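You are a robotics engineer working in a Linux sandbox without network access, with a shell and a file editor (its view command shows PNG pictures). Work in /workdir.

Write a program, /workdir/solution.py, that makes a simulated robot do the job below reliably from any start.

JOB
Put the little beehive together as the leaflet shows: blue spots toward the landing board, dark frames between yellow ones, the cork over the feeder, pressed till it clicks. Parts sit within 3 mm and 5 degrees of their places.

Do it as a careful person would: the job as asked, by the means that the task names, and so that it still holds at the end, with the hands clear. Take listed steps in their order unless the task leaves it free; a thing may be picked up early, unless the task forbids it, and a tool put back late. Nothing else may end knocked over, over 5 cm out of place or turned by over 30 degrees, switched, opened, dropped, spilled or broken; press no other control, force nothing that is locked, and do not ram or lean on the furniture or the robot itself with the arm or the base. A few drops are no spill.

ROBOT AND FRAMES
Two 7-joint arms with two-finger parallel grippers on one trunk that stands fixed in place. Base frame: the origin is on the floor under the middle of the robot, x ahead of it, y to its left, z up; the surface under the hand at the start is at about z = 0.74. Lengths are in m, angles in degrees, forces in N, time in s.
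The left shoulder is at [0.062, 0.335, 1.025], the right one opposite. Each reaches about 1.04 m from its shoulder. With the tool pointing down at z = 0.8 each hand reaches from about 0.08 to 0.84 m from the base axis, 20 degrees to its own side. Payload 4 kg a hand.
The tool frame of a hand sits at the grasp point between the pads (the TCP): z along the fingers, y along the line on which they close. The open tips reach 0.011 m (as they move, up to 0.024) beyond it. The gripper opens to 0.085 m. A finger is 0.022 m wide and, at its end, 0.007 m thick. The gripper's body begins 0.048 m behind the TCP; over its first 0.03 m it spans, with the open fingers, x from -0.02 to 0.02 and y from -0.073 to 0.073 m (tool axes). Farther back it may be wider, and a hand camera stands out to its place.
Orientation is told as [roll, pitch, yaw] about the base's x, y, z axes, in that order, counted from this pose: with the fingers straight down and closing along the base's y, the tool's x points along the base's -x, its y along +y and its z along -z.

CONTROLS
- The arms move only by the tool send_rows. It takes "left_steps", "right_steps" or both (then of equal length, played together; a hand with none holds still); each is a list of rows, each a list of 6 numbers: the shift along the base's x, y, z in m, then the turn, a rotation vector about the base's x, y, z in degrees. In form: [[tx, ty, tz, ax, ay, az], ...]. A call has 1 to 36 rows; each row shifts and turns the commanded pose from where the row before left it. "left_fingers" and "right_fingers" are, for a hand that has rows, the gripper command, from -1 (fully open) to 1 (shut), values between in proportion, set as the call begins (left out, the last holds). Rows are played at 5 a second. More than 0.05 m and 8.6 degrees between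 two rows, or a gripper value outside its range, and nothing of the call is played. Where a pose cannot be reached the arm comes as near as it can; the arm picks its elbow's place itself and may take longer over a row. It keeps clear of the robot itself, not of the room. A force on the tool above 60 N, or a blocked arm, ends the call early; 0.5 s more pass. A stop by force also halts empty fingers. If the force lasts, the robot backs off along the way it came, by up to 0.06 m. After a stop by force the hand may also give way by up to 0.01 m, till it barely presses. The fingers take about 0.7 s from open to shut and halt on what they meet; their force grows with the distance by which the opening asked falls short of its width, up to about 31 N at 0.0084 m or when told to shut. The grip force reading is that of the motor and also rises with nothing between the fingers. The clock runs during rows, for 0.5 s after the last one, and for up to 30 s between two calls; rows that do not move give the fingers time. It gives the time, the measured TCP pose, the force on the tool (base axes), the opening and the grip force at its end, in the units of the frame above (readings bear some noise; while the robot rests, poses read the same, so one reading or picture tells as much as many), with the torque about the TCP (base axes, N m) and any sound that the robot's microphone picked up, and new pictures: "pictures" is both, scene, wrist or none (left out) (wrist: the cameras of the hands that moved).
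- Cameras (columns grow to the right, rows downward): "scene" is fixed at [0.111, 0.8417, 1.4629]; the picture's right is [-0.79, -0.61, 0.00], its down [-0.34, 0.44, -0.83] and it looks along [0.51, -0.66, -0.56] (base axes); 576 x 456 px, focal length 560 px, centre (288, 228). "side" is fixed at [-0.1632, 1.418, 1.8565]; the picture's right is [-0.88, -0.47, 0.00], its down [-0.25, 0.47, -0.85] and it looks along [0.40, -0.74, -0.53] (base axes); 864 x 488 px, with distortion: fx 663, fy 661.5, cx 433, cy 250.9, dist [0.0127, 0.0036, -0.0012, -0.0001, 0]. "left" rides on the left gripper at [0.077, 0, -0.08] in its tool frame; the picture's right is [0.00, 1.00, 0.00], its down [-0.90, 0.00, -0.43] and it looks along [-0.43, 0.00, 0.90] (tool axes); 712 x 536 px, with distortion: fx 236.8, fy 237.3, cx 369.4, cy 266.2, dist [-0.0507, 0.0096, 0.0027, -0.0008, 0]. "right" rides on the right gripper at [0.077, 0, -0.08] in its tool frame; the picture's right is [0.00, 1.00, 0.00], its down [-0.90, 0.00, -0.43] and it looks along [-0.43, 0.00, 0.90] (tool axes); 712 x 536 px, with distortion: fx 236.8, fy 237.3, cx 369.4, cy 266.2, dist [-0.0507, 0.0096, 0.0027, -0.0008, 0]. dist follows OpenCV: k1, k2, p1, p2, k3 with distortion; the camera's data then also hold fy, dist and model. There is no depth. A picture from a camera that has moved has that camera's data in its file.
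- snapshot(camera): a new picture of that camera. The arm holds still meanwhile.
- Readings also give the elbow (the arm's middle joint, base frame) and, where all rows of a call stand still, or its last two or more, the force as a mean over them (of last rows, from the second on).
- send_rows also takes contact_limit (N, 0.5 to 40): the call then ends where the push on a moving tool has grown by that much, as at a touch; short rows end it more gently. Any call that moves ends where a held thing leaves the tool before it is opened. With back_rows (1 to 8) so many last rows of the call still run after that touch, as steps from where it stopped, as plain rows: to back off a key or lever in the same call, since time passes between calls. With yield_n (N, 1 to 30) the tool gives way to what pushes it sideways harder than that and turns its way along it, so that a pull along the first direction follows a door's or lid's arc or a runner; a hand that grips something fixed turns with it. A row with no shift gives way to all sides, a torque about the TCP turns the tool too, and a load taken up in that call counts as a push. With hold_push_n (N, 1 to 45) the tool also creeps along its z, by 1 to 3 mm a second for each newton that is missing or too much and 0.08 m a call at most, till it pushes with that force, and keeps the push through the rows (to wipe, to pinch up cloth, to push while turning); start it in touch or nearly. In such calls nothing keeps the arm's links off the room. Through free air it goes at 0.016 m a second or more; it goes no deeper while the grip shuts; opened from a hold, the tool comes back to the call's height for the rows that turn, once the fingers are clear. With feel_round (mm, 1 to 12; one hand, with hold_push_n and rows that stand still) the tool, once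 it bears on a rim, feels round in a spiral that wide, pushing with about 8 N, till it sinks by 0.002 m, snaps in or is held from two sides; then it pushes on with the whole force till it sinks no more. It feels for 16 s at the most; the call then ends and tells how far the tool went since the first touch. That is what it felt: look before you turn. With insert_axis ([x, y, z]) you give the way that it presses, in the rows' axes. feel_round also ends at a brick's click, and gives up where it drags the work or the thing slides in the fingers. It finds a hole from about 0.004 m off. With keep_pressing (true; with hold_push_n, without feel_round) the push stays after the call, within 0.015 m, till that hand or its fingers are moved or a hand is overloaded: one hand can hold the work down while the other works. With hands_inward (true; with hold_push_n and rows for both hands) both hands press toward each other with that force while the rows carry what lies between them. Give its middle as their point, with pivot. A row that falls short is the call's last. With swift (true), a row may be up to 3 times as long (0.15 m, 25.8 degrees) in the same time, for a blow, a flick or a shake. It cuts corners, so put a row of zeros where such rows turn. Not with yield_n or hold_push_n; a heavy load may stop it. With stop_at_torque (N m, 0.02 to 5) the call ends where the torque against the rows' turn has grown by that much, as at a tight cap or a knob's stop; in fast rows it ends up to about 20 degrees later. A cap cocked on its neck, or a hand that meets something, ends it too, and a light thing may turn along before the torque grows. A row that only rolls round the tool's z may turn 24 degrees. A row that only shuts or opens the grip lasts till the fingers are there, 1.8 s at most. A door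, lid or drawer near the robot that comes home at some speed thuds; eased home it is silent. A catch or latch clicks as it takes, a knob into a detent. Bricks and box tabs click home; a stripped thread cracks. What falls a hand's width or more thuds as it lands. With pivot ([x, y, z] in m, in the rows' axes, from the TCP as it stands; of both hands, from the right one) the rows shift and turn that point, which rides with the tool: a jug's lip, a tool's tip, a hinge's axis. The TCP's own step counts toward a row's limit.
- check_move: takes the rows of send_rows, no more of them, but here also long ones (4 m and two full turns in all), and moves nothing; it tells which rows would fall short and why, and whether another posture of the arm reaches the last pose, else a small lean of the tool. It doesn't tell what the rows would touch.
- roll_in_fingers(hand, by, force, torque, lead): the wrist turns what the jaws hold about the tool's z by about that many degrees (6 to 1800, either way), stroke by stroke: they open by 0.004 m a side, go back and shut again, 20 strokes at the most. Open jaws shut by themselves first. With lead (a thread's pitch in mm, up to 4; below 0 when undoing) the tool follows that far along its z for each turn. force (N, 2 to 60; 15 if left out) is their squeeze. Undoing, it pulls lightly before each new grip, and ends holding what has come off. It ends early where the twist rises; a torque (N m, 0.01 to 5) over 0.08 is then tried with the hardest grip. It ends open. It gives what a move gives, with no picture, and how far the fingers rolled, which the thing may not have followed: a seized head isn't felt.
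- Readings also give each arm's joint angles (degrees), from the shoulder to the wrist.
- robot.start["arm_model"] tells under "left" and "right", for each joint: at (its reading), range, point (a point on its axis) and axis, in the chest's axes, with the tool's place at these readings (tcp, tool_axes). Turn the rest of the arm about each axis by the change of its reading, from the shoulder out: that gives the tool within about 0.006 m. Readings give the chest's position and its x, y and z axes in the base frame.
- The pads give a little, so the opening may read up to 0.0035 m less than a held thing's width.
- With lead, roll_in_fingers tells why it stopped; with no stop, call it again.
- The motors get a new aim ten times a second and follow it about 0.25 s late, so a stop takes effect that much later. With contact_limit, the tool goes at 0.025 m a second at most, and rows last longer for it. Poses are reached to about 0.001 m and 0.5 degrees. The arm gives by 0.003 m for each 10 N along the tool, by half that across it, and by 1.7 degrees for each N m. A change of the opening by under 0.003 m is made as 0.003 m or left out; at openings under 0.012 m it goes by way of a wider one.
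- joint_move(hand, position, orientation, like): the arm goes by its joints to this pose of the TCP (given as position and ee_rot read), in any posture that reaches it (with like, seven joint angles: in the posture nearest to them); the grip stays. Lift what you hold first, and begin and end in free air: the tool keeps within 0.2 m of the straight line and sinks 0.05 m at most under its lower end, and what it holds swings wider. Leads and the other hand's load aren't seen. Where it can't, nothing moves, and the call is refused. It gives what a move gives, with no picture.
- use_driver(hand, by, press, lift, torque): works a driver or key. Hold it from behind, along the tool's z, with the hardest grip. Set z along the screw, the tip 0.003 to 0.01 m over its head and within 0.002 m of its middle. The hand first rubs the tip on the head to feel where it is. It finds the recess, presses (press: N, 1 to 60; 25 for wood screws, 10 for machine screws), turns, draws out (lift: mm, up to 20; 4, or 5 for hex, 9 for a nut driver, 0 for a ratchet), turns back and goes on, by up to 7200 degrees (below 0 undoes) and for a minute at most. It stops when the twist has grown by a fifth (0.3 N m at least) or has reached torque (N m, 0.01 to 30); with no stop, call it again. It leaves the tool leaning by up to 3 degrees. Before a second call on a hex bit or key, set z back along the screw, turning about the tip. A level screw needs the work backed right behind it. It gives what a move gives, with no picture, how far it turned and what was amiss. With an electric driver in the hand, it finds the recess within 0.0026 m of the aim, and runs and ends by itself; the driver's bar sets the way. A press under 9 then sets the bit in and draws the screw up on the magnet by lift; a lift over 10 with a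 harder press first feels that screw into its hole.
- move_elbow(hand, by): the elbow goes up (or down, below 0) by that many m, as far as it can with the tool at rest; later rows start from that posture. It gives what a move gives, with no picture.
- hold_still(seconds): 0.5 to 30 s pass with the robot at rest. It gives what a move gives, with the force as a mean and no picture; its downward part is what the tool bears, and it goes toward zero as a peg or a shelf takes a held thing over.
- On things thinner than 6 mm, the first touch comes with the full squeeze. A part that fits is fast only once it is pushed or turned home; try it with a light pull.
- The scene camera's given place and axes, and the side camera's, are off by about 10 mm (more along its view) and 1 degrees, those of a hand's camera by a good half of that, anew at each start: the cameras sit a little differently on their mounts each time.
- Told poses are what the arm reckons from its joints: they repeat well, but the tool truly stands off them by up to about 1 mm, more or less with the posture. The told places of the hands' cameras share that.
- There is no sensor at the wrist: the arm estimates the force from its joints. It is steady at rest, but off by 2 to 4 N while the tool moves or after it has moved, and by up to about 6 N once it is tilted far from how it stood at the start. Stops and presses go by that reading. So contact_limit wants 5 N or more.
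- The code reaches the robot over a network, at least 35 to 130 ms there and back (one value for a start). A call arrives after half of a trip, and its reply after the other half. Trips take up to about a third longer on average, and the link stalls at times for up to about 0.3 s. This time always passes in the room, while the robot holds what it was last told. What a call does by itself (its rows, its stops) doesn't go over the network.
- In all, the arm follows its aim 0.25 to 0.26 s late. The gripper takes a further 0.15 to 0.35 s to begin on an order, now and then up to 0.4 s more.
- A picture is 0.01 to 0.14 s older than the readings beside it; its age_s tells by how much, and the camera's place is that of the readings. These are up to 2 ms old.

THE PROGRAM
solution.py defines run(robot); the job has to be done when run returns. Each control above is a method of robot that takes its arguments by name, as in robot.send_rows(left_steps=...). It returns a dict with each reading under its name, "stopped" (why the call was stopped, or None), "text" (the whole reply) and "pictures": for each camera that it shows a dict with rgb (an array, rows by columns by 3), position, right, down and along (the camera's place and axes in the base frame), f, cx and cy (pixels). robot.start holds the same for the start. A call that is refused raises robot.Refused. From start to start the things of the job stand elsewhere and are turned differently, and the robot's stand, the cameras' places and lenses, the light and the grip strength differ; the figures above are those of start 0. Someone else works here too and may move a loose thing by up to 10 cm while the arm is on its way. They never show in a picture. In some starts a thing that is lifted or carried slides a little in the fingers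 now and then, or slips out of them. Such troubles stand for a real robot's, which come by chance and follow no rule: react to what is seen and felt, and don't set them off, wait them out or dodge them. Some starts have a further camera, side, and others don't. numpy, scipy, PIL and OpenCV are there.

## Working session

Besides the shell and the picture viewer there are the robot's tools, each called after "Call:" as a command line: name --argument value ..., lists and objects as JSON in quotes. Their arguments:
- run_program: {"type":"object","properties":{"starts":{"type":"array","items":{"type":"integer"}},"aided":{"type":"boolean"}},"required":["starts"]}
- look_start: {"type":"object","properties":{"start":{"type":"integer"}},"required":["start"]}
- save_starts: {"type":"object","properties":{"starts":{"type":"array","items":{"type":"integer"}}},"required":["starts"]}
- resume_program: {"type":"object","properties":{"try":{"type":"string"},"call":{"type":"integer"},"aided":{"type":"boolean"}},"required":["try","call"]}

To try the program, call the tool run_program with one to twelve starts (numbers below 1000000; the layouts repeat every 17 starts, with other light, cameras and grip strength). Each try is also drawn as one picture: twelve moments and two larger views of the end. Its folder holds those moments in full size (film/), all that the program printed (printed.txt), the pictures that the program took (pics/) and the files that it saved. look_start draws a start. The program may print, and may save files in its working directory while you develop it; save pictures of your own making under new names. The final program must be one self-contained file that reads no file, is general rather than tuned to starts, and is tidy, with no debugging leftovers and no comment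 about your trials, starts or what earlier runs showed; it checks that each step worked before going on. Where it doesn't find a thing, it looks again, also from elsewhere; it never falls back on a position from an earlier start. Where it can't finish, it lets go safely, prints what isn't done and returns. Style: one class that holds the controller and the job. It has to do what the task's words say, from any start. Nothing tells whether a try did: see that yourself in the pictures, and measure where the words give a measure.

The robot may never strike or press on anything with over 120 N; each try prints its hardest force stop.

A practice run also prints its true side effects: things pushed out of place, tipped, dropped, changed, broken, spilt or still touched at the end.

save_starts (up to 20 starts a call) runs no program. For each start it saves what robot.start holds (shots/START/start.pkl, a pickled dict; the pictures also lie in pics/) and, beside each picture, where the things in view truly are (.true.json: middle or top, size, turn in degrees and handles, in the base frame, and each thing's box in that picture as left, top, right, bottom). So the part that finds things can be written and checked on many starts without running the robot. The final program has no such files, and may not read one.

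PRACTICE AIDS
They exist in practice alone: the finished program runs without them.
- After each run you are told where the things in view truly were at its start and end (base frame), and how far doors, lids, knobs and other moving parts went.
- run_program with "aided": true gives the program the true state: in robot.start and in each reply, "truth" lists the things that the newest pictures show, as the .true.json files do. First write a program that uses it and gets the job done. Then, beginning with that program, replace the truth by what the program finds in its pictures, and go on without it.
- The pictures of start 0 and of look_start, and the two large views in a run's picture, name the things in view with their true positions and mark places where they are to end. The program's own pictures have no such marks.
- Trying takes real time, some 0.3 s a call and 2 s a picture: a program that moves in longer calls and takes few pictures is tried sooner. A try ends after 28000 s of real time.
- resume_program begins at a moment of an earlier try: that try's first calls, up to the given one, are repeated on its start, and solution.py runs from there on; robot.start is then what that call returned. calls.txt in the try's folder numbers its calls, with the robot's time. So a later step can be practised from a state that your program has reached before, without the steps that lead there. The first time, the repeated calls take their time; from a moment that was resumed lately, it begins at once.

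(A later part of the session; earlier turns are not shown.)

```bash
cd /workdir; cat src/b_vision.py | sed -n 1,140p; cat src/z_tail.py; ls runs | tail -30; cat layouts.txt | head -60
```

```text
def tints(rgb):
    """log(red / green), log(blue / green) and log(brightness) of each pixel."""
    red, green, blue = np.log(cv2.GaussianBlur(rgb.astype(np.float32), (0, 0), 0.7) + 4).transpose(2, 0, 1)
    return np.dstack([red - green, blue - green, green])


def shape_of(name):
    return SHAPES[name.rstrip(' 12')]


def nearest_turn(name, pose, other):
    """Of the poses in which a part looks the same, the one nearest to another."""
    turns = (0, 180) if name == 'body' else shape_of(name).turns
    return min((pose @ pose_of(yaw=turn) for turn in turns), key=lambda turned: apart(turned, other)[1])


def spread(*values):
    """Three lengths in mm and three angles in degrees, as m and radians."""
    return np.r_[np.array(values[:3]) * MM, np.radians(values[3:])]


def doubt_of(moves, slack, starts=1, askew=False):
    """How far a part may be off: the moves that are tried through, and what is left to the fit.

    starts: how many of the best moves are followed up.
    askew: whether it may lie any way up.
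    """
    return Record(moves=spread(*moves), slack=spread(*slack), starts=starts, askew=askew)


RESTING = doubt_of((7, 7, 0, 0, 0, 4), (5, 5, 0.3, 0.05, 0.05, 3), 3)
SOUGHT = doubt_of((13, 13, 0, 0, 0, 5), (5, 5, 0.3, 0.05, 0.05, 3))
UNSURE = doubt_of((14, 14, 8, 0, 0, 5), (8, 8, 6, 1.5, 1.5, 4))
SEATED = doubt_of((6, 6, 5, 0, 0, 3), (5, 5, 4, 1.5, 1.5, 3), 4)
TAKEN = doubt_of((1, 1, 2, 0, 0, 0), (1, 1, 2, 0.3, 0.3, 0.3))
SLID = doubt_of((0, 0, 10, 0, 0, 0), (0.3, 0.2, 3, 0.1, 0.1, 0.1), 4)
SWUNG = doubt_of((0, 0, 10, 0, 12, 0), (0.7, 0.2, 3, 0.2, 1.5, 0.2), 12)
FALLEN = doubt_of((0,) * 6, (5, 5, 5, 6, 6, 6), askew=True)

LOOSE_PARTS = ('floor', 'roof', 'slide', 'body', 'cover', 'cork')
INSERTS = ('feeder', 'excluder', 'honey frame 1', 'honey frame 2', 'brood frame 1', 'brood frame 2')
SMALL_PARTS = ('cork', *INSERTS)
HIDING_PARTS = ('body', 'cover', 'roof')
RAIL_HEIGHT = 76 * MM
BLUE_SPOTS = np.array([(-105, 0, 48), (-72, 64, 48), (-72, -64, 48)]) * MM

# Views over each hand's half of the table: x, y outward from the middle, z, pitch and turn of the wrist.
SURVEY_VIEWS = ((0.48, 0.30, 1.00, -15, -100), (0.52, 0.12, 1.00, 20, -100), (0.54, 0.22, 1.05, 15, 0),
                (0.48, 0.12, 0.98, -15, 100), (0.52, 0.32, 1.00, 20, 100))
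SURVEY_OFFSETS = ((0, 0, 0), (-0.05, 0, -0.03), (0, -0.05, -0.02), (0, 0.05, 0), (-0.03, 0, 0.02))

# The leaflet: each part, what it goes on or into, its place there, and from where it comes in (mm).
STEPS = [Record(name=name, base=base, place=pose_of(*np.array(place) * MM), entry=np.array(entry) * MM)
         for name, base, place, entry in (
             ('slide', 'floor', (0, 0, 5), (0, -134, 2.5)),
             ('body', 'floor', (0, 0, 27), (0, 0, 14)),
             ('feeder', 'body', (72, 0, 74), (0, 0, 104)),
             ('excluder', 'body', (46, 0, 74), (0, 0, 104)),
             ('honey frame 1', 'body', (-74, 0, 74), (0, 0, 106)),
             ('honey frame 2', 'body', (22, 0, 74), (0, 0, 106)),
             ('brood frame 1', 'body', (-42, 0, 74), (0, 0, 106)),
             ('brood frame 2', 'body', (-10, 0, 74), (0, 0, 106)),
             ('cover', 'body', (0, 0, 97), (0, 0, 14)),
             ('cork', 'cover', (72, 0, 6.3), (0, 0, 18)),
             ('roof', 'cover', (0, 0, -2), (0, 0, 42)))]
LEANS = (0, -14, 14, -27, 27, -40, 40)
BERTH = 12 * MM
HOVER = 35 * MM
PLAY = 7 * MM
MOST_TROUBLES = 12
MOST_LOOKS = 10
# Where a part that catches on its way down is tried next.
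SIDESTEPS = [pose_of(x * MM, y * MM) for x, y in (
    (0, 1.2), (0, -1.2), (1.5, 0), (-1.5, 0), (0, 2.4), (0, -2.4), (2, 1.5), (-2, -1.5), (2, -1.5), (-2, 1.5),
    (0, 3.6), (0, -3.6), (3.5, 0), (-3.5, 0))]


@cache
def grips_of(name):
    """The ways to hold an upright part, each with the hand's pose in the part's frame."""
    model, grips = shape_of(name), []
    for (x, y, tip, yaw, width, opening, cost), flip, lean in product(model.holds, (0, 180), LEANS):
        at = pose_of(x * MM, y * MM, (tip + 11 * abs(np.sin(np.radians(lean)))) * MM, 0, lean, yaw + flip)
        at = backed(at, tip_depth(width * MM))
        if not inside(carry(at, hand_shell(width * MM + PLAY)), model.boxes, 0.5 * MM).any():
            grips.append(Record(at=at, width=width * MM, opening=opening * MM, cost=cost + (lean / 22) ** 2))
    return grips


def lean_cost(pose):
    return (tilt(pose) / 33) ** 2


def spare_grips(name, pose, table):
    """The ways to hold a part that lies askew: across one or two of its blocks, from any side that is up."""
    model, grips = shape_of(name), []
    skin, sides = shell(model.boxes, 2 * MM), np.array([-1, 1])
    spans = [(box, across) for box in model.boxes for across in range(3)]
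    if name in INSERTS:
        spans.append((np.array([*model.boxes[2, :2], (model.boxes[2, 2, 0], model.boxes[0, 2, 1])]), 2))
    for (box, across), angle in product(spans, range(0, 360, 15)):
        width = np.ptp(box[across])
        opening, gripper = min(width + 14 * MM, FULL_OPENING), hand_boxes(width + 4 * MM)[:-3]
        frame = pose_of(*box.mean(1)) @ (pose_of(yaw=90), np.eye(4), pose_of(roll=90))[across] @ pose_of(pitch=angle)
        if not 3 * MM < width < FULL_OPENING - 6 * MM or tilt(pose @ frame) > 62:
            continue
        x, y, z = carry(inverse(frame), skin).T
        touched = inside(skin, box[None], 1e-6)[:, 0] & (y > width / 2 - 1e-6)
        under_fingers = (abs(y) > width / 2 + MM) & (abs(y) < width / 2 + 40 * MM)
        for along in np.linspace(x[touched].min(), x[touched].max(), 13):
            between_pads = abs(x - along) < 11 * MM
            top = z[touched & between_pads].max()
            corners = carry(pose @ frame, grid(along + sides * 11 * MM, sides * (opening / 2 + 7.5 * MM), [0]))
            lowest = max(z[between_pads & under_fingers].max(initial=-1) + MM,
                         (table + 0.7 * MM - corners[:, 2].min()) / (pose @ frame)[2, 2])
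            for tip in {max(lowest, top - depth * MM) for depth in (8, 14, 25)}:
                area = (touched & between_pads & (z > tip)).sum()
                at = frame @ pose_of(along, 0, tip + tip_depth(width))
                if area >= 10 and not inside(carry(inverse(at), skin[::5]), gripper, 0.5 * MM).any():
                    cost = 40 / area + np.linalg.norm(at[:3, 3] - model.middle) / 0.05
                    grips += [Record(at=at @ pose_of(yaw=flip), width=width, cost=cost, opening=opening)
                              for flip in (0, 180)]
    return grips


class Trouble(Exception):
    """A step went wrong. If a part is named, it is no longer known how that lies."""

    def __init__(self, message, part=None):
        super().__init__(message)
        self.part = part


class Impasse(Exception):
    """The job cannot be finished."""


class HiveBuilder:


def run(robot):
    HiveBuilder(robot).assemble()
034_start54
035_start56
035_start57
035_start58
035_start59
035_start60
035_start61
036_start60
037_start60
038_start60
039_start60
040_start60
041_start60
042_start60
043_start60
044_start60
045_start60
046_start62
046_start63
046_start64
046_start65
046_start66
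046_start67
047_start68
047_start69
047_start70
047_start71
047_start72
047_start73
048_start72
0 ['scene', 'right', 'left', 'side'] [0.457, 0.0507, 0.9909] [0.4511, -0.3789, 1.0719] [0.0, -0.1, 0.0] [0.2, -0.1, 0.1] [0.0002, -0.0001, 1.0247] [1.0, -0.0004, 0.0]
    brood frame [0.42, -0.202, 0.793] [0.02, 0.114, 0.09] -90.0 0 [0.748, 0.838]
    brood frame [0.42, -0.327, 0.793] [0.02, 0.114, 0.09] -90.0 0 [0.748, 0.838]
    feed cork [0.564, -0.398, 0.752] [0.03, 0.03, 0.024] -110.0 0 [0.74, 0.763]
    floor slide [0.435, 0.046, 0.752] [0.164, 0.16, 0.024] -95.0 0 [0.74, 0.764]
    hive body [0.409, 0.292, 0.791] [0.21, 0.128, 0.103] -95.0 0 [0.74, 0.843]
    hive feeder [0.42, -0.159, 0.794] [0.032, 0.114, 0.088] -90.0 0 [0.75, 0.838]
    hive floor [0.611, 0.016, 0.756] [0.259, 0.14, 0.032] -91.0 0 [0.74, 0.772]
    hive roof [0.613, 0.35, 0.778] [0.236, 0.156, 0.076] 102.0 0 [0.74, 0.816]
    honey frame [0.42, -0.117, 0.793] [0.02, 0.114, 0.09] -90.0 0 [0.748, 0.838]
    honey frame [0.42, -0.285, 0.793] [0.02, 0.114, 0.09] -90.0 0 [0.748, 0.838]
    inner cover [0.676, -0.206, 0.755] [0.21, 0.128, 0.03] 7.0 0 [0.74, 0.77]
    queen excluder [0.42, -0.243, 0.794] [0.01, 0.114, 0.088] -90.0 0 [0.75, 0.838]
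1 ['scene', 'right', 'left', 'side'] [0.4552, 0.2972, 1.0613] [0.5349, -0.0949, 1.0165] [0.0, -0.1, 0.1] [0.0, -0.1, 0.0] [-0.0001, 0.0001, 1.0248] [1.0, 0.0, 0.0]
    brood frame [0.37, -0.052, 0.793] [0.02, 0.114, 0.09] -90.0 0 [0.748, 0.838]
    brood frame [0.37, -0.177, 0.793] [0.02, 0.114, 0.09] -90.0 0 [0.748, 0.838]
    feed cork [0.546, -0.199, 0.752] [0.03, 0.03, 0.024] -64.0 0 [0.74, 0.763]
    floor slide [0.376, 0.237, 0.752] [0.164, 0.16, 0.024] -83.0 0 [0.74, 0.764]
    hive body [0.387, 0.495, 0.791] [0.21, 0.128, 0.103] 123.0 0 [0.74, 0.843]
    hive feeder [0.37, -0.009, 0.794] [0.032, 0.114, 0.088] -90.0 0 [0.75, 0.838]
    hive floor [0.597, 0.245, 0.756] [0.259, 0.14, 0.032] -88.0 0 [0.74, 0.772]
    hive roof [0.618, 0.546, 0.778] [0.236, 0.156, 0.076] 102.0 0 [0.74, 0.816]
    honey frame [0.37, 0.033, 0.793] [0.02, 0.114, 0.09] -90.0 0 [0.748, 0.838]
    honey frame [0.37, -0.135, 0.793] [0.02, 0.114, 0.09] -90.0 0 [0.748, 0.838]
    inner cover [0.597, -0.026, 0.755] [0.21, 0.128, 0.03] -66.0 0 [0.74, 0.77]
    queen excluder [0.37, -0.093, 0.794] [0.01, 0.114, 0.088] -90.0 0 [0.75, 0.838]
2 ['scene', 'right', 'left', 'side'] [0.3764, 0.0096, 1.0572] [0.432, -0.3302, 1.0581] [0.0, -0.1, 0.0] [0.0, -0.1, -0.1] [0.0, 0.0, 1.0248] [1.0, -0.0004, 0.0]
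    brood frame [0.37, -0.252, 0.793] [0.02, 0.114, 0.09] -90.0 0 [0.748, 0.838]
    brood frame [0.37, -0.377, 0.793] [0.02, 0.114, 0.09] -90.0 0 [0.748, 0.838]
    feed cork [0.533, -0.471, 0.752] [0.03, 0.03, 0.024] 98.0 0 [0.74, 0.763]
    floor slide [0.34, -0.01, 0.752] [0.164, 0.16, 0.024] -154.0 0 [0.74, 0.764]
    hive body [0.375, 0.274, 0.791] [0.21, 0.128, 0.103] -73.0 0 [0.74, 0.843]
    hive feeder [0.37, -0.209, 0.794] [0.032, 0.114, 0.088] -90.0 0 [0.75, 0.838]
    hive floor [0.592, 0.008, 0.756] [0.259, 0.14, 0.032] -80.0 0 [0.74, 0.772]
    hive roof [0.603, 0.32, 0.778] [0.236, 0.156, 0.076] 112.0 0 [0.74, 0.816]
    honey frame [0.37, -0.167, 0.793] [0.02, 0.114, 0.09] -90.0 0 [0.748, 0.838]
    honey frame [0.37, -0.335, 0.793] [0.02, 0.114, 0.09] -90.0 0 [0.748, 0.838]
    inner cover [0.528, -0.266, 0.755] [0.21, 0.128, 0.03] -89.0 0 [0.74, 0.77]
    queen excluder [0.37, -0.293, 0.794] [0.01, 0.114, 0.088] -90.0 0 [0.75, 0.838]
3 ['scene', 'right', 'left', 'side'] [0.5114, 0.1857, 1.0485] [0.4774, -0.2602, 0.9969] [0.0, -0.1, 0.0] [0.0, -0.1, -0.1] [0.0001, -0.0002, 1.0247] [1.0, -0.0004, 0.0]
    brood frame [0.42, -0.152, 0.793] [0.02, 0.114, 0.09] -90.0 0 [0.748, 0.838]
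    brood frame [0.42, -0.277, 0.793] [0.02, 0.114, 0.09] -90.0 0 [0.748, 0.838]
    feed cork [0.534, -0.295, 0.752] [0.03, 0.03, 0.024] -50.0 0 [0.74, 0.763]
    floor slide [0.422, 0.097, 0.752] [0.164, 0.16, 0.024] -85.0 0 [0.74, 0.764]
    hive body [0.422, 0.408, 0.791] [0.21, 0.128, 0.103] -94.0 0 [0.74, 0.843]
    hive feeder [0.42, -0.109, 0.794] [0.032, 0.114, 0.088] -90.0 0 [0.75, 0.838]
    hive floor [0.677, 0.083, 0.756] [0.259, 0.14, 0.032] 4.0 0 [0.74, 0.772]
    hive roof [0.648, 0.32, 0.778] [0.236, 0.156, 0.076] -86.0 0 [0.74, 0.816]
    honey frame [0.42, -0.067, 0.793] [0.02, 0.114, 0.09] -90.0 0 [0.748, 0.838]
    honey frame [0.42, -0.235, 0.793] [0.02, 0.114, 0.09] -90.0 0 [0.748, 0.838]
    inner cover [0.696, -0.123, 0.755] [0.21, 0.128, 0.03] 29.0 0 [0.74, 0.77]
    queen excluder [0.42, -0.193, 0.794] [0.01, 0.114, 0.088] -90.0 0 [0.75, 0.838]
4 ['scene', 'right', 'left', 'side'] [0.4975, 0.2183, 1.0261] [0.5051, -0.2008, 1.0324] [0.0, 0.0, 0.0] [0.0, -0.1, -0.1] [0.0, -0.0, 1.0247] [1.0, -0.0004, 0.0]
    brood frame [0.37, -0.052, 0.793] [0.02, 0.114, 0.09] -90.0 0 [0.748, 0.838]
    brood frame [0.37, -0.177, 0.793] [0.02, 0.114, 0.09] -90.0 0 [0.748, 0.838]
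    feed cork [0.465, -0.221, 0.752] [0.03, 0.03, 0.024] -97.0 0 [0.74, 0.763]
    floor slide [0.34, 0.211, 0.752] [0.164, 0.16, 0.024] 118.0 0 [0.74, 0.764]
    hive body [0.381, 0.459, 0.791] [0.21, 0.128, 0.103] -95.0 0 [0.74, 0.843]
    hive feeder [0.37, -0.009, 0.794] [0.032, 0.114, 0.088] -90.0 0 [0.75, 0.838]
    hive floor [0.587, 0.219, 0.756] [0.259, 0.14, 0.032] -89.0 0 [0.74, 0.772]
```

```bash
cd /workdir; cat runs/047_start72/printed.txt | head -30; echo ------; cat runs/048_start72/printed.txt | head -60; sed -n 1,80p runs/047_start72/calls.txt | cut -c1-200
```

```text
the slide is not in its place
the excluder left the fingers
the excluder left the fingers
the brood frame 2 left the fingers
the brood frame 2 left the fingers
the roof left the fingers
the roof left the fingers
------
at [0.3613, 0.1968, 0.7761] [0.1, 0.1, 1.2] [1.6, -0.6, -1.3]
   hive floor [0.587, 0.219, 0.756] -89.0 0 [0.74, 0.772]
   floor slide [0.43, 0.198, 0.756] -89.0 3 [0.74, 0.772]
0 [0.3684, 0.1967, 0.7764] [0.1, 0.2, 1.2] [-1.5, 0.4, 0.0]
   hive floor [0.587, 0.219, 0.756] -89.0 0 [0.74, 0.772]
   floor slide [0.437, 0.198, 0.756] -89.0 3 [0.74, 0.773]
1 [0.3767, 0.1966, 0.7763] [0.1, 0.1, 1.2] [-0.7, 1.6, 0.6]
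   hive floor [0.595, 0.219, 0.756] -89.0 0 [0.74, 0.772]
   floor slide [0.446, 0.197, 0.756] -89.0 3 [0.74, 0.772]
2 [0.3852, 0.1974, 0.7759] [0.1, 0.1, 1.2] [-0.8, -0.6, 0.3]
   hive floor [0.604, 0.22, 0.756] -89.0 0 [0.74, 0.772]
   floor slide [0.455, 0.198, 0.756] -89.0 3 [0.74, 0.772]
3 [0.3923, 0.1965, 0.7767] [0.1, 0.2, 1.2] [-1.5, 0.6, -0.8]
   hive floor [0.611, 0.22, 0.756] -89.0 0 [0.74, 0.772]
   floor slide [0.462, 0.198, 0.756] -89.0 3 [0.74, 0.772]
1 8.7 s joint_move
2 16.4 s joint_move
3 19.1 s send_rows
4 19.2 s snapshot
5 21.4 s send_rows
6 21.5 s snapshot
7 25.0 s send_rows
8 25.1 s snapshot
9 29.3 s send_rows
10 29.4 s snapshot
11 31.7 s send_rows
12 31.8 s snapshot
13 36.6 s send_rows
14 41.5 s send_rows
15 41.6 s snapshot
16 43.9 s send_rows
17 44.0 s snapshot
18 48.1 s send_rows
19 48.2 s snapshot
20 51.8 s send_rows
21 51.9 s snapshot
22 54.2 s send_rows
23 54.3 s snapshot
24 87.3 s send_rows
25 92.0 s send_rows
26 92.1 s snapshot
27 94.0 s send_rows
28 94.2 s snapshot
29 95.5 s send_rows
30 99.0 s send_rows
31 100.8 s send_rows
32 100.8 s snapshot
33 102.3 s send_rows
34 111.0 s send_rows
35 113.0 s send_rows
36 113.1 s snapshot
37 118.1 s send_rows
38 118.2 s snapshot
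39 120.0 s send_rows
40 123.8 s send_rows
41 123.9 s snapshot
42 131.8 s send_rows
43 132.8 s send_rows
44 134.4 s send_rows
45 136.0 s send_rows
46 139.2 s send_rows
47 139.3 s snapshot
48 141.9 s send_rows
49 142.0 s snapshot
50 145.8 s send_rows
51 145.9 s snapshot
52 149.8 s send_rows
53 158.3 s send_rows
54 161.7 s send_rows
55 161.8 s snapshot
56 163.2 s send_rows
57 163.3 s snapshot
58 164.8 s send_rows
59 164.9 s snapshot
60 166.4 s send_rows
61 166.5 s snapshot
62 167.7 s send_rows
63 167.8 s snapshot
64 169.2 s send_rows
65 169.3 s snapshot
66 170.5 s send_rows
67 170.6 s snapshot
68 171.7 s send_rows
69 171.8 s snapshot
70 192.7 s send_rows
71 192.8 s snapshot
72 194.4 s send_rows
73 194.5 s snapshot
74 196.2 s send_rows
75 196.3 s snapshot
76 197.9 s send_rows
77 198.1 s snapshot
78 204.3 s send_rows
79 204.4 s snapshot
80 205.5 s send_rows
```

```bash
cd /workdir; cat devrun.py; cat sol_res.py; cat sol_full.py; cat res.json; cat lg.sh; cat sh4.py
```

```text
import pickle,time,traceback
from hive import *
import warnings; warnings.filterwarnings("ignore",message="Gimbal")
import hive
from dev import tposes,NM
np.set_printoptions(precision=4,suppress=True,linewidth=220)
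def nums(p): n=numbers_of(p); return '[%.1f %.1f %.1f | %.1f %.1f %.1f]'%(*(n[:3]*1e3),*n[3:])
def log(*a):
    with open('log.txt','a') as f: print(*a,file=f)
class Dev(HiveBuilder):
    npic=0; truth=None
    def photograph(s,hand):
        r=s.robot.snapshot(camera=hand); p=s.picture_from(hand,r['pictures'][hand])
        s.npic+=1
        if r.get('truth'): s.truth=tposes(r['truth']); s.raw=r['truth']
        pickle.dump(dict(hand=hand,lens=p.lens,reading={k:v for k,v in s.reading.items() if k not in('pictures','truth','arm_model')},truth=r.get('truth'),
             state={k:getattr(s,k) for k in('poses','mounts','table','table_tints','hive','load','strays')}),open('p%03d.pkl'%s.npic,'wb'))
        log('PIC',s.npic,hand,nums(p.at),'t',s.reading['t'])
        return p
    def send(s,hand,rows,gap=None,aim=None,**o):
        try: return super().send(hand,rows,gap,aim,**o)
        finally:
            r=s.reading; snd=r.get('heard')
            log('  send',hand[0],len(rows),gap,o or '',nums(s.hand_pose(hand)),'F',r[hand+'_force'],'g',r[hand+'_finger_gap'],'J',np.round(r[hand+'_joint angles']).astype(int).tolist(),(r['stopped'] or '')[:90],snd or '')
    def terr(s,name,pose):
        if not s.truth: return ''
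        c=[t for k,t in s.truth.items() if k.rstrip(' 12')==name.rstrip(' 12')]
        if not c: return ''
        t=nearest_turn(name,min(c,key=lambda t:apart(t,pose)[0]),pose)
        return 'err '+nums(inverse(t)@pose)
    def sight(s,picture,name): s.lastfit=super().sight(picture,name); return s.lastfit
    def look(s,hand,name):
        old=dict(s.poses); f=super().look(hand,name)
        log('  look',name,f,'g %.2f s %.2f'%(s.lastfit.grade,s.lastfit.seen),'chg',nums(inverse(old[name])@s.poses[name]),s.terr(name,s.poses[name]))
        if s.load: n=s.load.name; log('  held',n,'chg',nums(inverse(old[n])@s.poses[n]),s.terr(n,s.poses[n]))
        for k in old:
            if k!=name and not(s.load and s.load.name==k) and not(k in s.hive and name in s.hive) and apart(old[k],s.poses[k])[0]>.006: log('  MOVED',k,nums(old[k]),nums(s.poses[k]),s.terr(k,s.poses[k]))
        return f
    def compare(s,*a): s.cmp=super().compare(*a); return s.cmp
    def sits(s,pics,step,allowed):
        r=super().sits(pics,step,allowed); s.note(step.name+' '+str(r),s.cmp,*s.misfit(step,s.poses[step.name] if r else s.cmp.pose),allowed); return r
    def fallen_fits(s,pics,name,g):
        r=super().fallen_fits(pics,name,g)
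        if len(pics)==6 and len(g)<=14:
            s.nff=getattr(s,'nff',0)+1
            if s.nff%2==0: s.note_fit(name,r[0])
        return r
    def note(s,name,fit,d,a,allowed): log('  CHECK',name,'g %.2f s %.2f off %.1f %.1f allowed %.0f'%(fit.grade,fit.seen,d*1e3,a,allowed*1e3),s.terr(name.rsplit(' ',1)[0],fit.pose))
    def note_fit(s,name,fit):
        c=carry(fit.pose,shape_of(name).middle); ts=[t for t in (s.raw if s.truth else []) if NM.get(t['name'])==name.rstrip(' 12')]
        t=min(ts,key=lambda t:np.linalg.norm(t['centre']-c)) if ts else None
        log('  FOUND',name,'met %.2f s %.2f'%(fit.met,fit.seen),nums(fit.pose),'tilt %.0f'%tilt(fit.pose),t and 'true tilt %d err %s'%(t['tilt'],((c-t['centre'])*1e3).round(1)))
    def mark(s,tag):
        log('=== %s  (call %d)'%(tag,s.robot.n))
        pickle.dump({k:v for k,v in s.__dict__.items() if k not in('robot','mishaps')},open('state%03d.pkl'%s.robot.n,'wb'))
    def guarded(s,f,*a):
        try: return f(*a)
        except Exception as e: log('!!! TROUBLE',repr(e)[:150]); raise
    def install(s,step): s.mark('INSTALL '+step.name); s.guarded(super().install,step)
    def settle(s):
        if s.strays: s.mark('SETTLE %s'%s.strays)
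        s.guarded(super().settle)
    def set_upright(s,name): s.mark('UPRIGHT '+name); super().set_upright(name)
    def draw_out(s,name): r=super().draw_out(name); log('== draw_out',name,r,nums(s.poses[name])); return r
    def regrip(s,rest): log('== regrip',s.load.name,'slid',nums(inverse(s.load.taken)@s.load.grip)); super().regrip(rest); s.photograph(s.load.hand); log('  after regrip',s.terr(s.load.name,s.poses[s.load.name]))
    slides={}
    def note_load(s,hand,name,taken):
        super().note_load(hand,name,taken)
        if name in s.slides:
            d=s.slides.pop(name); load=s.load; s.load=None; log('### INJECTED SLIDE',name,d)
            s.fingers(hand,load.width+.005); s.move(hand,s.hand_pose(hand)@pose_of(z=d[0]*MM)@pose_of(z=-.02)@pose_of(pitch=d[1])@pose_of(z=.02)); s.fingers(hand,0); s.load=load
    def put_back(s): s.mark('PUT BACK'); s.guarded(super().put_back)
    def put_down(s,place): log('== put_down',nums(place)); super().put_down(place)
    nring=0; cap=40
    def ring(s,*a):
        s.nring+=1
        if s.nring>s.cap: raise KeyboardInterrupt('cap')
        log('  RING first',s.npic+1,*a); return super().ring(*a)
    def lift(s,name,hand,grip):
        log('== lift',name,hand,'cost %.1f w %.0f'%(grip.cost,grip.width*1e3),nums(grip.at),'lean %.0f'%tilt(s.poses[name]@grip.at)); super().lift(name,hand,grip)
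    def best_site(s):
        r=super().best_site(); log('SITE',nums(r.pose),r.stays,r.blockers); return r
    def lower(s,place): h=super().lower(place); log('  LOWER high %.1f'%(h*1e3)); return h
    drops={}
    def travel(s,hand,goal,gap=None):
        if s.load and s.load.name in s.drops and not s.strays and apart(goal,s.hand_pose(hand))[0]>.12:
            share=s.drops.pop(s.load.name); way=s.route(hand,goal,0)
            poses=[p for o,t in zip(way,way[1:]) if (o!=t).any() for p in between(o,t,.025)]
            d=np.cumsum([apart(a,c)[0] for a,c in zip([s.hand_pose(hand)]+poses,poses)]); k=int(np.searchsorted(d,share*d[-1]))
            s.follow(hand,poses[:k+1]); load=s.load; s.load=None; log('### INJECTED DROP',load.name,share)
            s.follow(hand,poses[k+1:k+4] or poses[-1:],load.width+.004); s.poses[load.name]=s.hand_pose(hand)@load.grip
            raise Trouble('injected',load.name)
        super().travel(hand,goal,gap)
    def study(s,pics):
        m=super().study(pics); log('missing',m,'table',s.table)
        pickle.dump({k:getattr(s,k) for k in('poses','mounts','table','bare_table','rack_places')},open('world.pkl','wb')); return m

class Counted:
    def __init__(s,robot,start=None,n=0): s.r=robot; s.n=n; s.start=start or robot.start; s.Refused=robot.Refused
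    def __getattr__(s,k):
        f=getattr(s.r,k)
        def call(**a): s.n+=1; return f(**a)
        return call
def fresh(robot):
    pickle.dump(robot.start,open('start.pkl','wb')); return Dev(Counted(robot))
def resumed(robot,run,call):
    start=pickle.load(open(f'/workdir/runs/{run}/start.pkl','rb')); pickle.dump(start,open('start.pkl','wb'))
    b=Dev(Counted(robot,start,call)); b.__dict__.update(pickle.load(open(f'/workdir/runs/{run}/state{call:03d}.pkl','rb'))); return b
import sys; sys.path.insert(0,'/workdir')
from devrun import *
import json
def run(robot):
    try:
        c=json.load(open('/workdir/res.json'))
        b=resumed(robot,c['run'],c['call']); b.drops=c.get('drops',{}); b.slides=c.get('slides',{}); b.cap=40; Dev.survey=lambda s:None
        if c.get('until'): Dev.steps_left=lambda s:[] if c['until'] in s.hive else HiveBuilder.steps_left(s)
        b.assemble()
    except BaseException: log(traceback.format_exc())
import sys; sys.path.insert(0,'/workdir')
from devrun import *
def run(robot):
    try: fresh(robot).assemble()
    except BaseException: log(traceback.format_exc())
{"run":"043_start60","call":98,"until":"excluder"}
#!/bin/sh
grep -v "  send\|^PIC" /workdir/runs/$1/log.txt | grep -v "^  File\|^    " | cut -c1-${2:-150}
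import cv2,numpy as np,sys,glob
ims=[]
for a in sys.argv[1:]:
    run,n=a.split(':'); f=glob.glob(f'runs/*{run}/pics/{int(n):03d}_*.png')[-1]; im=cv2.imread(f)[0:400,120:620]
    im=np.ascontiguousarray(im); cv2.putText(im,a,(5,20),0,0.7,(0,255,255),2); ims.append(im)
while len(ims)%3: ims.append(ims[0]*0)
cv2.imwrite('pics/sheet.png',np.vstack([np.hstack(ims[i:i+3]) for i in range(0,len(ims),3)]))
```

```bash
cd /workdir; cat t_fake.py; cat t_plan.py; cat t_slides.py | head -40; ls shots | tr '\n' ' '
```

```text
from t_lay import *
import time,sys,traceback
from devrun import nums
class Fake(HiveBuilder):
    dist=0; calls=0; worst=0; verbose=False
    def __init__(s,b):
        s.__dict__.update(b.__dict__); s.reading=dict(s.reading); s.events=[]
        for h in HANDS: s.setp(h,pose_of(0.36,(1 if h=='left' else -1)*0.56,1.1,yaw=180+(1 if h=='left' else -1)*37))
    def setp(s,h,P):
        n=numbers_of(P); s.reading[h+'_position']=n[:3]; s.reading[h+'_ee_rot']=n[3:]; s.aims[h]=P
    def send(s,hand,rows,gap=None,aim=None,**o):
        s.calls+=1; s.dist+=len(rows)*.2+.5
        if gap is not None: s.reading[hand+'_finger_gap']=gap if gap>0 else getattr(s,'w',0)
        if aim is not None:
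            s.setp(hand,aim); st=strain(hand,aim)[0]
            if st>s.worst: s.worst=st
            if np.isinf(st): s.events.append('unreach '+hand+nums(aim))
        if s.load and s.load.hand==hand: s.poses[s.load.name]=s.hand_pose(hand)@s.load.grip
        s.heard='snap'
    def reach_for(s,name,h,g):
        super().reach_for(name,h,g); s.w=g.width; s.events.append('%s:%s%d'%(name[:2],h[0],tilt(g.at)))
    def photograph(s,hand): return Record(at=s.hand_pose(hand))
    def look(s,hand,name):
        return True
    def keep_track(s,*a): pass
    def measure(s,p,name,guess,*a): return Record(pose=guess,grade=1,seen=1)
    def compare(s,p,name,g,d): return Record(pose=g,grade=1,seen=1)
    def blue_end(s,*a): return 0
    def edge_offsets(s,*a): return None
def trial(b,label):
    f=Fake(b); t=time.time()
    try:
        for st in STEPS: f.install(st)
        for h in HANDS: f.park(h)
        r='ok'
    except Exception as e: r='FAIL %s at %s %s'%(e,st.name,[x.name for x in traceback.extract_tb(e.__traceback__)][2:])
    print(label,r,'t%.0f cpu%.0f worst%.1f'%(f.dist,time.time()-t,f.worst),' '.join(f.events),flush=True); return f
if __name__=='__main__':
    for n in map(int,sys.argv[1:]):
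        b=truth_world(n); b.bare_table[:]=False; b.bare_table[cells(np.array([.25,0]))[0]:cells(np.array([.9,0]))[0],cells(np.array([0,-.62]))[1]:cells(np.array([0,.75]))[1]]=True
        trial(b,n)
from t_v import *
b,pics=world('011',22); b.rack_places=[b.poses[k] for k in INSERTS]
for st in STEPS:
    t=time.time(); e=b.way_in(st); p=b.plan(st.name,b.passage(st.name,b.poses[st.name]),e)
    print(st.name,len(grips_of(st.name)),p.hand,'%.1f'%p.cost,nums(p.grip.at),'%.2fs'%(time.time()-t),end=' ')
    t=time.time(); v=b.vantages(p.hand,st.name,raised(b.poses[st.name]@p.grip.at,HOVER),p.grip.opening); print([np.round((x-raised(b.poses[st.name]@p.grip.at,HOVER))[:3,3]*1e3) for x in v],'%.2fs'%(time.time()-t),end=' ')
    t=time.time(); so=b.stopover(st.name,e,np.zeros(MAP_SIZE,bool)); print('%.1f %.2fs'%(so.cost,time.time()-t))
    b.poses[st.name]=e[0]; b.hive.append(st.name)
from dev import *
from devrun import nums
import sys
for run in sorted(glob.glob('runs/*')):
    if not any(run.startswith('runs/'+a) for a in sys.argv[1:]): continue
    out=[]
    for f in sorted(glob.glob(run+'/p[0-9]*.pkl')):
        d=pickle.load(open(f,'rb')); L=d['state'].get('load')
        if not L or not d['truth'] or L.hand!=d['hand']: continue
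        at=pose_of(*d['reading'][L.hand+'_position'],*d['reading'][L.hand+'_ee_rot'])
        g=min(grips_of(L.name),key=lambda g:apart(inverse(g.at),L.grip)[0]*1e3+apart(inverse(g.at),L.grip)[1])
        P=at@inverse(g.at); bx=shape_of(L.name).boxes; c=carry(P,(bx[...,0].min(0)+bx[...,1].max(0))/2)
        ts=[t for t in d['truth'] if NM.get(t['name'])==L.name.rstrip(' 12')]
        if not ts: continue
        t=min(ts,key=lambda t:np.linalg.norm(t['centre']-c)); e=(t['centre']-c)*1e3@level(at,0)[:3,:3]
        if abs(e).max()>2.2 or t['tilt']>1: out.append('%s %s %s t%d'%(f[-7:-4],L.name[:5],e.round(0).astype(int),t['tilt']))
    print(run[5:],' | '.join(out))
0 1 10 11 12 13 14 15 16 2 3 4 5 6 7 8 9 
```

```bash
cd /workdir; sed -n 140,480p src/b_vision.py
```

```text
class HiveBuilder:
    """The controller and the job."""

    def __init__(self, robot):
        self.robot = robot
        self.mishaps = (Trouble, robot.Refused, ValueError, LookupError, cv2.error)
        self.reading = robot.start
        self.table = TABLE_HEIGHT
        self.bare_table = np.ones(MAP_SIZE, bool)
        self.poses = {}
        self.hive = ['floor']
        self.load = None
        self.strays = []
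        self.rumours = {}
        self.random = np.random.default_rng(0)
        self.heard = ''
        self.rack_places = []
        self.aims = {hand: self.hand_pose(hand) for hand in HANDS}
        self.mounts, self.table_tints = {}, {}
        for hand in HANDS:
            lens = robot.start['pictures'][hand]
            eye = pose_of(*lens['position'])
            eye[:3, :3] = Rotation.from_matrix(np.array([lens['right'], lens['down'], lens['along']]).T).as_matrix()
            self.mounts[hand] = inverse(self.hand_pose(hand)) @ eye
            self.table_tints[hand] = self.table_tint(self.picture_from(hand, lens))

    # Pictures

    def picture_from(self, hand, lens):
        at = self.hand_pose(hand)
        return Record(hand=hand, at=at, eye=at @ self.mounts[hand], gap=self.gap(hand), lens=lens, colours={},
                      image=cv2.GaussianBlur(lens['rgb'].astype(np.float32), (0, 0), 0.6), tints=tints(lens['rgb']))

    def photograph(self, hand):
        return self.picture_from(hand, self.robot.snapshot(camera=hand)['pictures'][hand])

    def in_view(self, picture, points, poses):
        """Which points are in the picture, with neither the gripper nor one of the given parts in front?"""
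        seen = project(picture, points)[1]
        screens = [(picture.at, hand_boxes(picture.gap)[:-3] + [-2 * MM, 2 * MM])]
        for pose, boxes in screens + [(pose, shape_of(name).boxes) for name, pose in poses.items()]:
            back = inverse(pose)
            seen[seen] = ~hidden(carry(back, points[seen]), carry(back, picture.eye[:3, 3]), boxes)
        return seen

    def table_tint(self, picture):
        """The commonest colour on the table in front of the robot."""
        points = grid(np.arange(0.35, 0.85, 0.005), np.arange(-0.4, 0.5, 0.005), [self.table])
        pixels = project(picture, points[self.in_view(picture, points, {})])[0]
        found = sample(picture.tints, pixels[None])[0]
        found = found[(found[:, 2] > np.percentile(found[:, 2], 25)) & (found[:, 0] < 0.1)]
        tries = found[::max(1, len(found) // 300)]
        alike = (abs(found[None] - tries[:, None]) < [0.03, 0.04, 0.25]).all(-1)
        return np.median(found[alike[alike.sum(1).argmax()]], axis=0)

    def likeness(self, picture, colour):
        """From 0 to 1, how well each pixel fits a colour."""
        if colour not in picture.colours:
            middle, tolerance = COLOURS[colour]
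            off = (((picture.tints - self.table_tints[picture.hand] - middle) / tolerance) ** 2).sum(-1)
            picture.colours[colour] = (1 / (1 + (off / 1.6) ** 3)).astype(np.float32)
        return picture.colours[colour]

    def colour_match(self, picture, name, pose):
        model = shape_of(name)
        points = carry(pose, model.spots)
        seen = self.in_view(picture, points, {**self.poses, name: pose})
        if not seen.any():
            return 0.0
        pixels = np.round(project(picture, points[seen])[0]).astype(int)
        fits = [self.likeness(picture, colour)[v, u] for colour, (u, v) in zip(model.colours[seen], pixels)]
        return np.average(fits, weights=model.weights[seen])

    def colour_guesses(self, picture, name, around, radii):
        """The likeliest upright poses of a part in a region, by the colours of its top faces."""
        model, cell = shape_of(name), 3.5 * MM
        yaws = np.arange(0, 360 // len(model.turns), 5)
        spots = np.r_[model.spots, model.rim]
        colours = [*model.colours] + [model.colours[0]] * len(model.rim)
        weights = np.r_[model.weights, [-0.4 / len(model.rim)] * len(model.rim)].astype(np.float32)
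        border = int(np.hypot(*spots[:, :2].T).max() / cell) + 2
        xs, ys = (middle + cell * np.arange(-int(radius / cell) - border, int(radius / cell) + border + 1)
                  for middle, radius in zip(around, radii))
        covered = np.zeros(picture.image.shape[:2], np.uint8)
        screens = [(picture.at, box) for box in hand_boxes(picture.gap)[:-3]]
        if name == 'cork':
            screens += [(self.poses[other], box) for other in set(self.poses) - {name} for box in shape_of(other).boxes]
        for pose, box in screens:
            pixels, within = project(picture, carry(pose, shell(box[None], 0.01)))
            if within.any():
                cv2.fillConvexPoly(covered, cv2.convexHull(pixels[within].astype(np.int32)), 1)
        layers = {}
        for height, colour in set(zip(spots[:, 2], colours)):
            pixels, within = project(picture, grid(xs, ys, [around[2] + height]))
            layer = sample(np.where(covered, np.float32(0.3), self.likeness(picture, colour)),
                           pixels.reshape(len(xs), len(ys), 2))
            layers[height, colour] = np.where(within.reshape(layer.shape), layer, np.float32(0.3))
        rows, columns = len(xs) - 2 * border, len(ys) - 2 * border
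        scores = np.zeros((len(yaws), rows, columns), np.float32)
        for score, yaw in zip(scores, yaws):
            corners = np.round(carry(pose_of(yaw=yaw), spots)[:, :2] / cell).astype(int) + border
            for (i, j), height, colour, weight in zip(corners, spots[:, 2], colours, weights):
                score += weight * layers[height, colour][i:i + rows, j:j + columns]
        guesses = []
        while len(guesses) < 4 and scores.max() > 0.3:
            k, i, j = np.unravel_index(scores.argmax(), scores.shape)
            guesses.append(pose_of(xs[i + border], ys[j + border], around[2], yaw=yaws[k]))
            similar = abs(wrapped((yaws - yaws[k]) * len(model.turns))) <= 15 * len(model.turns)
            scores[similar, max(i - 3, 0):i + 4, max(j - 3, 0):j + 4] = 0
        return guesses

    # Edges

    def edge_profiles(self, picture, name, pose, pivot, doubt, reach):
        """The picture's contrast across those edges of a part that can be seen, up to reach pixels to each side."""
        edges = shape_of(name).all_edges if doubt.askew else shape_of(name).edges
        points = carry(pose, edges.points)
        seen = self.in_view(picture, points, {**self.poses, name: pose})
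        if seen.sum() < 8:
            return None
        points = points[seen]
        pixels = project(picture, points)[0]
        slopes = np.stack([project(picture, points + step)[0] - pixels for step in np.eye(3) * 1e-4], -1) / 1e-4
        along = np.einsum('nij,nj->ni', slopes, edges.tangents[seen] @ pose[:3, :3].T)
        along /= np.linalg.norm(along, axis=1, keepdims=True)
        across = np.c_[along[:, 1], -along[:, 0]]
        slopes = np.einsum('ni,nij->nj', across, slopes)
        levers = np.c_[slopes @ pivot[:3, :3], np.cross(points - pivot[:3, 3], slopes) @ pivot[:3, :3]]
        offsets = np.arange(-2 * reach - 3, 2 * reach + 4) / 2
        line = pixels[:, None] + offsets[:, None] * across[:, None]
        strip = sum(sample(picture.image, line + side * along[:, None]) for side in (-1.5, -0.5, 0.5, 1.5)) / 4
        contrast = np.linalg.norm(strip[:, 2:] - strip[:, :-2], axis=2) / np.exp(self.table_tints[picture.hand][2])
        peaks = (contrast[:, 1:-1] >= contrast[:, :-2]) & (contrast[:, 1:-1] > contrast[:, 2:])
        return Record(seen=seen, lengthwise=edges.lengthwise[seen], pixels=pixels, levers=levers, contrast=contrast,
                      offsets=offsets[2:-2], strength=peaks * np.clip(contrast[:, 1:-1] / 0.15 - 0.15, 0, 1))

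    def vote(self, picture, name, pose, pivot, doubt):
        """The steps, within a doubt, after which most edges of a part meet edges of the picture."""
        probe = self.edge_profiles(picture, name, pose, pivot, doubt, 1)
        if probe is None:
            return []
        effect = probe.levers * doubt.moves
        sizes = np.percentile(abs(effect), 75, axis=0)
        counts = np.minimum(np.ceil(sizes / 1.2), 9).astype(int)
        tries = grid(*(np.arange(-count, count + 1) / max(count, 1) for count in counts))
        reach = int(min(abs(effect).sum(1).max(), 60)) + 1
        strength = self.edge_profiles(picture, name, pose, pivot, doubt, reach).strength
        blur = max(1.2, 1.1 * (sizes / np.maximum(counts, 1)).max())
        support = cv2.GaussianBlur(strength, (2 * int(3 * blur) + 1, 1), blur) * np.sqrt(2 * np.pi) * blur
        thinned = np.arange(0, len(effect), 1 + len(effect) // 200)
        shifts = (tries @ effect[thinned].T).astype(np.float32)
        columns = np.clip((2 * (shifts + reach) + 1.5).astype(int), 0, support.shape[1] - 1)
        scores = np.minimum(support, 1)[thinned, columns].mean(1) - 0.01 * (tries ** 2).sum(1)
        steps = []
        for _ in range(doubt.starts):
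            steps.append(tries[scores.argmax()] * doubt.moves)
            scores[((shifts - shifts[scores.argmax()]) ** 2).mean(1) < blur ** 2] = -1
        return steps

    def edge_matches(self, picture, name, pose, pivot, doubt, reach):
        """The nearest edge of the picture for each edge point: how far off it is, and whether there is one."""
        edges = self.edge_profiles(picture, name, pose, pivot, doubt, reach)
        if edges is not None:
            score = edges.strength * np.exp(-(edges.offsets / reach) ** 2)
            best = score.argmax(1)
            before, peak, after = (edges.contrast[np.arange(len(score)), best + k] for k in range(3))
            edges.errors = edges.offsets[best] + 0.25 * (before - after) / np.minimum(before - 2 * peak + after, -1e-6)
            edges.found = score.max(1) > 0.02
        return edges

    def refine(self, pictures, name, start, pivot, doubt):
        """Fit a part's edges to the nearest ones of some pictures, and grade from 0 to 1 how well they meet."""
        total, pose = np.zeros(6), start
        for reach in (3, 2, 2):
            views = [self.edge_matches(picture, name, pose, pivot, doubt, reach) for picture in pictures]
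            if not any(views):
                return Record(pose=start, grade=0.0, seen=0.0, met=0.0)
            seen, lengthwise, found, errors, levers = (np.concatenate([getattr(view, key) for view in views if view])
                                                       for key in ('seen', 'lengthwise', 'found', 'errors', 'levers'))
            step = np.zeros(6)
            for _ in range(4):
                weights = found / (1 + ((errors - levers @ step) / (0.25 * reach)) ** 2)
                knowledge = levers.T @ (levers * weights[:, None]) + np.diag(doubt.slack ** -2)
                step = np.linalg.solve(knowledge, levers.T @ (weights * errors) - total / doubt.slack ** 2)
            total += step
            pose = nudged(start, pivot, total)
        met = found & (abs(errors - levers @ step) < np.maximum(0.8, 0.5 * MM * np.linalg.norm(levers[:, :3], axis=1)))
        weakest = min(met[group].mean() if group.sum() >= 3 else 0 for group in (lengthwise, ~lengthwise))
        return Record(pose=pose, grade=(weakest + met.mean()) / 2, seen=seen.mean(), met=met.mean(),
                      covariance=inverse(knowledge))

    def measure(self, picture, name, guess, doubt, pivot=None):
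        """The best fit of a part near a guess. The doubt is told in the frame of the pivot, or else of the part."""
        pivot = guess if pivot is None else pivot
        steps = [np.zeros(6)] + self.vote(picture, name, guess, pivot, doubt)
        fits = [self.refine([picture], name, nudged(guess, pivot, step), pivot, doubt) for step in steps]
        return max(fits, key=lambda fit: fit.grade - np.dot(apart(fit.pose, guess), (0.01 / MM, 0.015)) / 2)

    def compare(self, pictures, name, guess, doubt):
        """The fit of a part near a guess that suits all the pictures best."""
        starts = [guess] + [self.measure(picture, name, guess, doubt).pose for picture in pictures]
        return max((self.refine(pictures, name, start, start, doubt) for start in starts), key=lambda fit: fit.grade)

    def search(self, picture, name, around, radii, doubt):
        """Measurements of a part at its likeliest places in a region, the best first."""
        guesses = self.colour_guesses(picture, name, around, radii)
        fits = [self.measure(picture, name, guess, doubt) for guess in guesses]
        for fit in fits:
            fit.grade *= min(1, self.colour_match(picture, name, fit.pose) / 0.6)
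        twins = [pose for other, pose in self.poses.items() if other != name and shape_of(other) is shape_of(name)]
        found = []
        for fit in sorted(fits, key=lambda fit: -fit.grade * fit.seen ** 0.3):
            if fit.grade > 0.6 and fit.seen > 0.35 and all(apart(fit.pose, twin)[0] > 0.02 for twin in twins):
                found.append(fit)
                twins.append(fit.pose)
        return found

    # The survey

    def survey_pictures(self, hand, offset):
        """Take pictures of a hand's half of the table from several sides."""
        side = 1 if hand == 'left' else -1
        pictures = []
        for x, y, z, pitch, twist in SURVEY_VIEWS:
            heading = np.degrees(np.arctan2(side * y - SHOULDERS[hand][1], x - SHOULDERS[hand][0]))
            self.go(hand, shifted(pose_of(x, side * y, z, 0, pitch, heading + 180 + twist), offset), FULL_OPENING)
            pictures.append(self.photograph(hand))
        return pictures

    def agree(self, name, fits, height):
        """Set a part's pose to that of its measurements which the others bear out best, if any do."""
        def support(fit):
            offs = [apart(fit.pose, nearest_turn(name, other.pose, fit.pose)) for other in fits]
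            return [(other.grade - 0.6) * other.seen / (1 + distance / (4 * MM) + angle / 3)
                    for other, (distance, angle) in zip(fits, offs) if distance < 0.03 and angle < 8]

        fits = [fit for fit in fits if fit.grade > 0.6 and fit.seen > 0.35]
        best = max(fits, key=lambda fit: sum(support(fit)), default=None)
        if best and len(support(best)) >= 2:
            self.poses[name] = level(best.pose, height)

    def find(self, pictures, names, around, radii, doubt):
        for name in names:
            if name not in self.poses:
                fits = [fit for picture in pictures for fit in self.search(picture, name, around, radii, doubt)[:2]]
                self.agree(name, fits, around[2])

    def calibrate(self, pictures):
        """Find how the cameras truly sit on the hands, from parts seen from several sides."""
        names = [name for name in self.poses if name != 'cork' and name not in INSERTS]
        sightings = []
        for picture in pictures:
            for number, name in enumerate(names):
                fit = self.measure(picture, name, self.poses[name], UNSURE)
                if fit.grade > 0.7 and fit.seen > 0.4:
                    covariance = fit.covariance + np.diag(spread(0.3, 0.3, 0.3, 0.08, 0.08, 0.08) ** 2)
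                    sightings.append((picture, number, inverse(picture.eye) @ fit.pose,
                                      inverse(np.linalg.cholesky(covariance))))

        def unpack(values):
            mounts = {hand: self.mounts[hand] @ nudge(values[6 * k:6 * k + 6]) for k, hand in enumerate(HANDS)}
            steps = values[13:].reshape(-1, 3)
            return mounts, [self.poses[name] @ nudge([x, y, values[12], 0, 0, turn])
                            for name, (x, y, turn) in zip(names, steps)]

        def misfit(values):
            mounts, poses = unpack(values)
            errors = [weight @ step_of(inverse(poses[number]) @ picture.at @ mounts[picture.hand] @ seen)
                      for picture, number, seen, weight in sightings]
            table_error = (self.table + values[12] - TABLE_HEIGHT) / (0.3 * MM)
            return np.r_[np.ravel(errors), values[:12] / np.tile(spread(10, 10, 10, 1, 1, 1), 2), table_error]

        values = least_squares(misfit, np.zeros(13 + 3 * len(names)), loss='soft_l1', x_scale=MM).x
        values = least_squares(misfit, values, loss='cauchy', f_scale=1.5, x_scale=MM).x
        self.mounts, poses = unpack(values)
        self.poses.update(zip(names, poses))
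        self.table += values[12]
        for picture in pictures:
            picture.eye = picture.at @ self.mounts[picture.hand]

    def blue_end(self, picture, pose):
        """Above 0 where a picture shows the body's blue spots at the front of this pose, below 0 at its back."""
        evidence = 0
        for sign, turned in ((1, pose), (-1, pose @ pose_of(yaw=180))):
            points = carry(turned, BLUE_SPOTS)
            seen = self.in_view(picture, points, {**self.poses, 'body': turned})
            pixels = project(picture, points)[0]
            tall = np.linalg.norm(project(picture, points + [0, 0, 0.012])[0] - pixels, axis=1) > 2.5
            found = sample(picture.tints, pixels[None])[0] - self.table_tints[picture.hand]
            evidence += sign * np.clip(3 * (found[:, 1] - found[:, 0]), -1, 1)[seen & tall].sum()
        return evidence

    def map_table(self, pictures):
        """Mark the table top: where it was seen bare or a part stands on it, and the gaps between on the near side."""
        points, votes = map_points(self.table), np.zeros(MAP_SIZE)
        for picture in pictures:
            pixels, within = project(picture, points)
            alike = sample(self.likeness(picture, 'table'), pixels.reshape(*MAP_SIZE, 2))
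            votes += within.reshape(MAP_SIZE) & (alike > 0.6)
        known = ((votes >= 2) | (self.part_heights(self.poses) > 0)).astype(np.uint8)
        for operation, size in ((cv2.MORPH_OPEN, 3), (cv2.MORPH_CLOSE, 21)):
            known = cv2.morphologyEx(known, operation, np.ones((size, size), np.uint8))
        patches = cv2.connectedComponents(known)[1]
        known = (patches == patches[cells(self.poses['floor'][:3, 3])]).astype(np.uint8)
        cv2.fillConvexPoly(known[:NEAR_ROWS], cv2.convexHull(cv2.findNonZero(known)), 1)
        self.bare_table = binary_fill_holes(known)

    def study(self, pictures):
        """Find the parts and calibrate the cameras. Returns the names of what is missing."""
        middle, radii = np.array([0.58, 0.05, self.table]), (0.34, 0.7)
        self.find(pictures, LOOSE_PARTS[:-1], middle, radii, UNSURE)
        if 'floor' not in self.poses:
            return ['floor']
        self.calibrate(pictures)
        self.calibrate(pictures)
        middle[2] = self.table
        self.find(pictures, ['feeder'], middle + [0, 0, RAIL_HEIGHT], radii, SOUGHT)
        if 'feeder' in self.poses:
            self.find(pictures, INSERTS, self.poses['feeder'][:3, 3], (0.22, 0.22), SOUGHT)
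        if 'rack' not in self.poses and all(name in self.poses for name in INSERTS):
            rack = self.poses['feeder'] @ pose_of(z=-RAIL_HEIGHT)
            rack[:2, 3] = np.mean([self.poses[name][:2, 3] for name in INSERTS], axis=0)
            self.rack_places = [self.poses[name] for name in INSERTS]
            self.agree('rack', [self.measure(picture, 'rack', rack, RESTING) for picture in pictures], self.table)
        self.find(pictures, LOOSE_PARTS, middle, radii, SOUGHT)
        if 'body' in self.poses:
            evidence = sum(self.blue_end(picture, self.poses['body']) for picture in pictures)
            self.poses['body'] = self.poses['body'] @ pose_of(yaw=180 * (evidence < 0))
            if abs(evidence) < 1.5:
                del self.poses['body']
        self.map_table(pictures)
        return [name for name in ('rack',) + LOOSE_PARTS + INSERTS if name not in self.poses]

    def survey(self):
        for hand in HANDS:
            self.park(hand, afresh=True)
        for offset in SURVEY_OFFSETS:
            missing = self.study(self.survey_pictures('right', offset) + self.survey_pictures('left', offset))
            if not missing:
                return
        raise Trouble('not found: ' + ', '.join(missing))
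```

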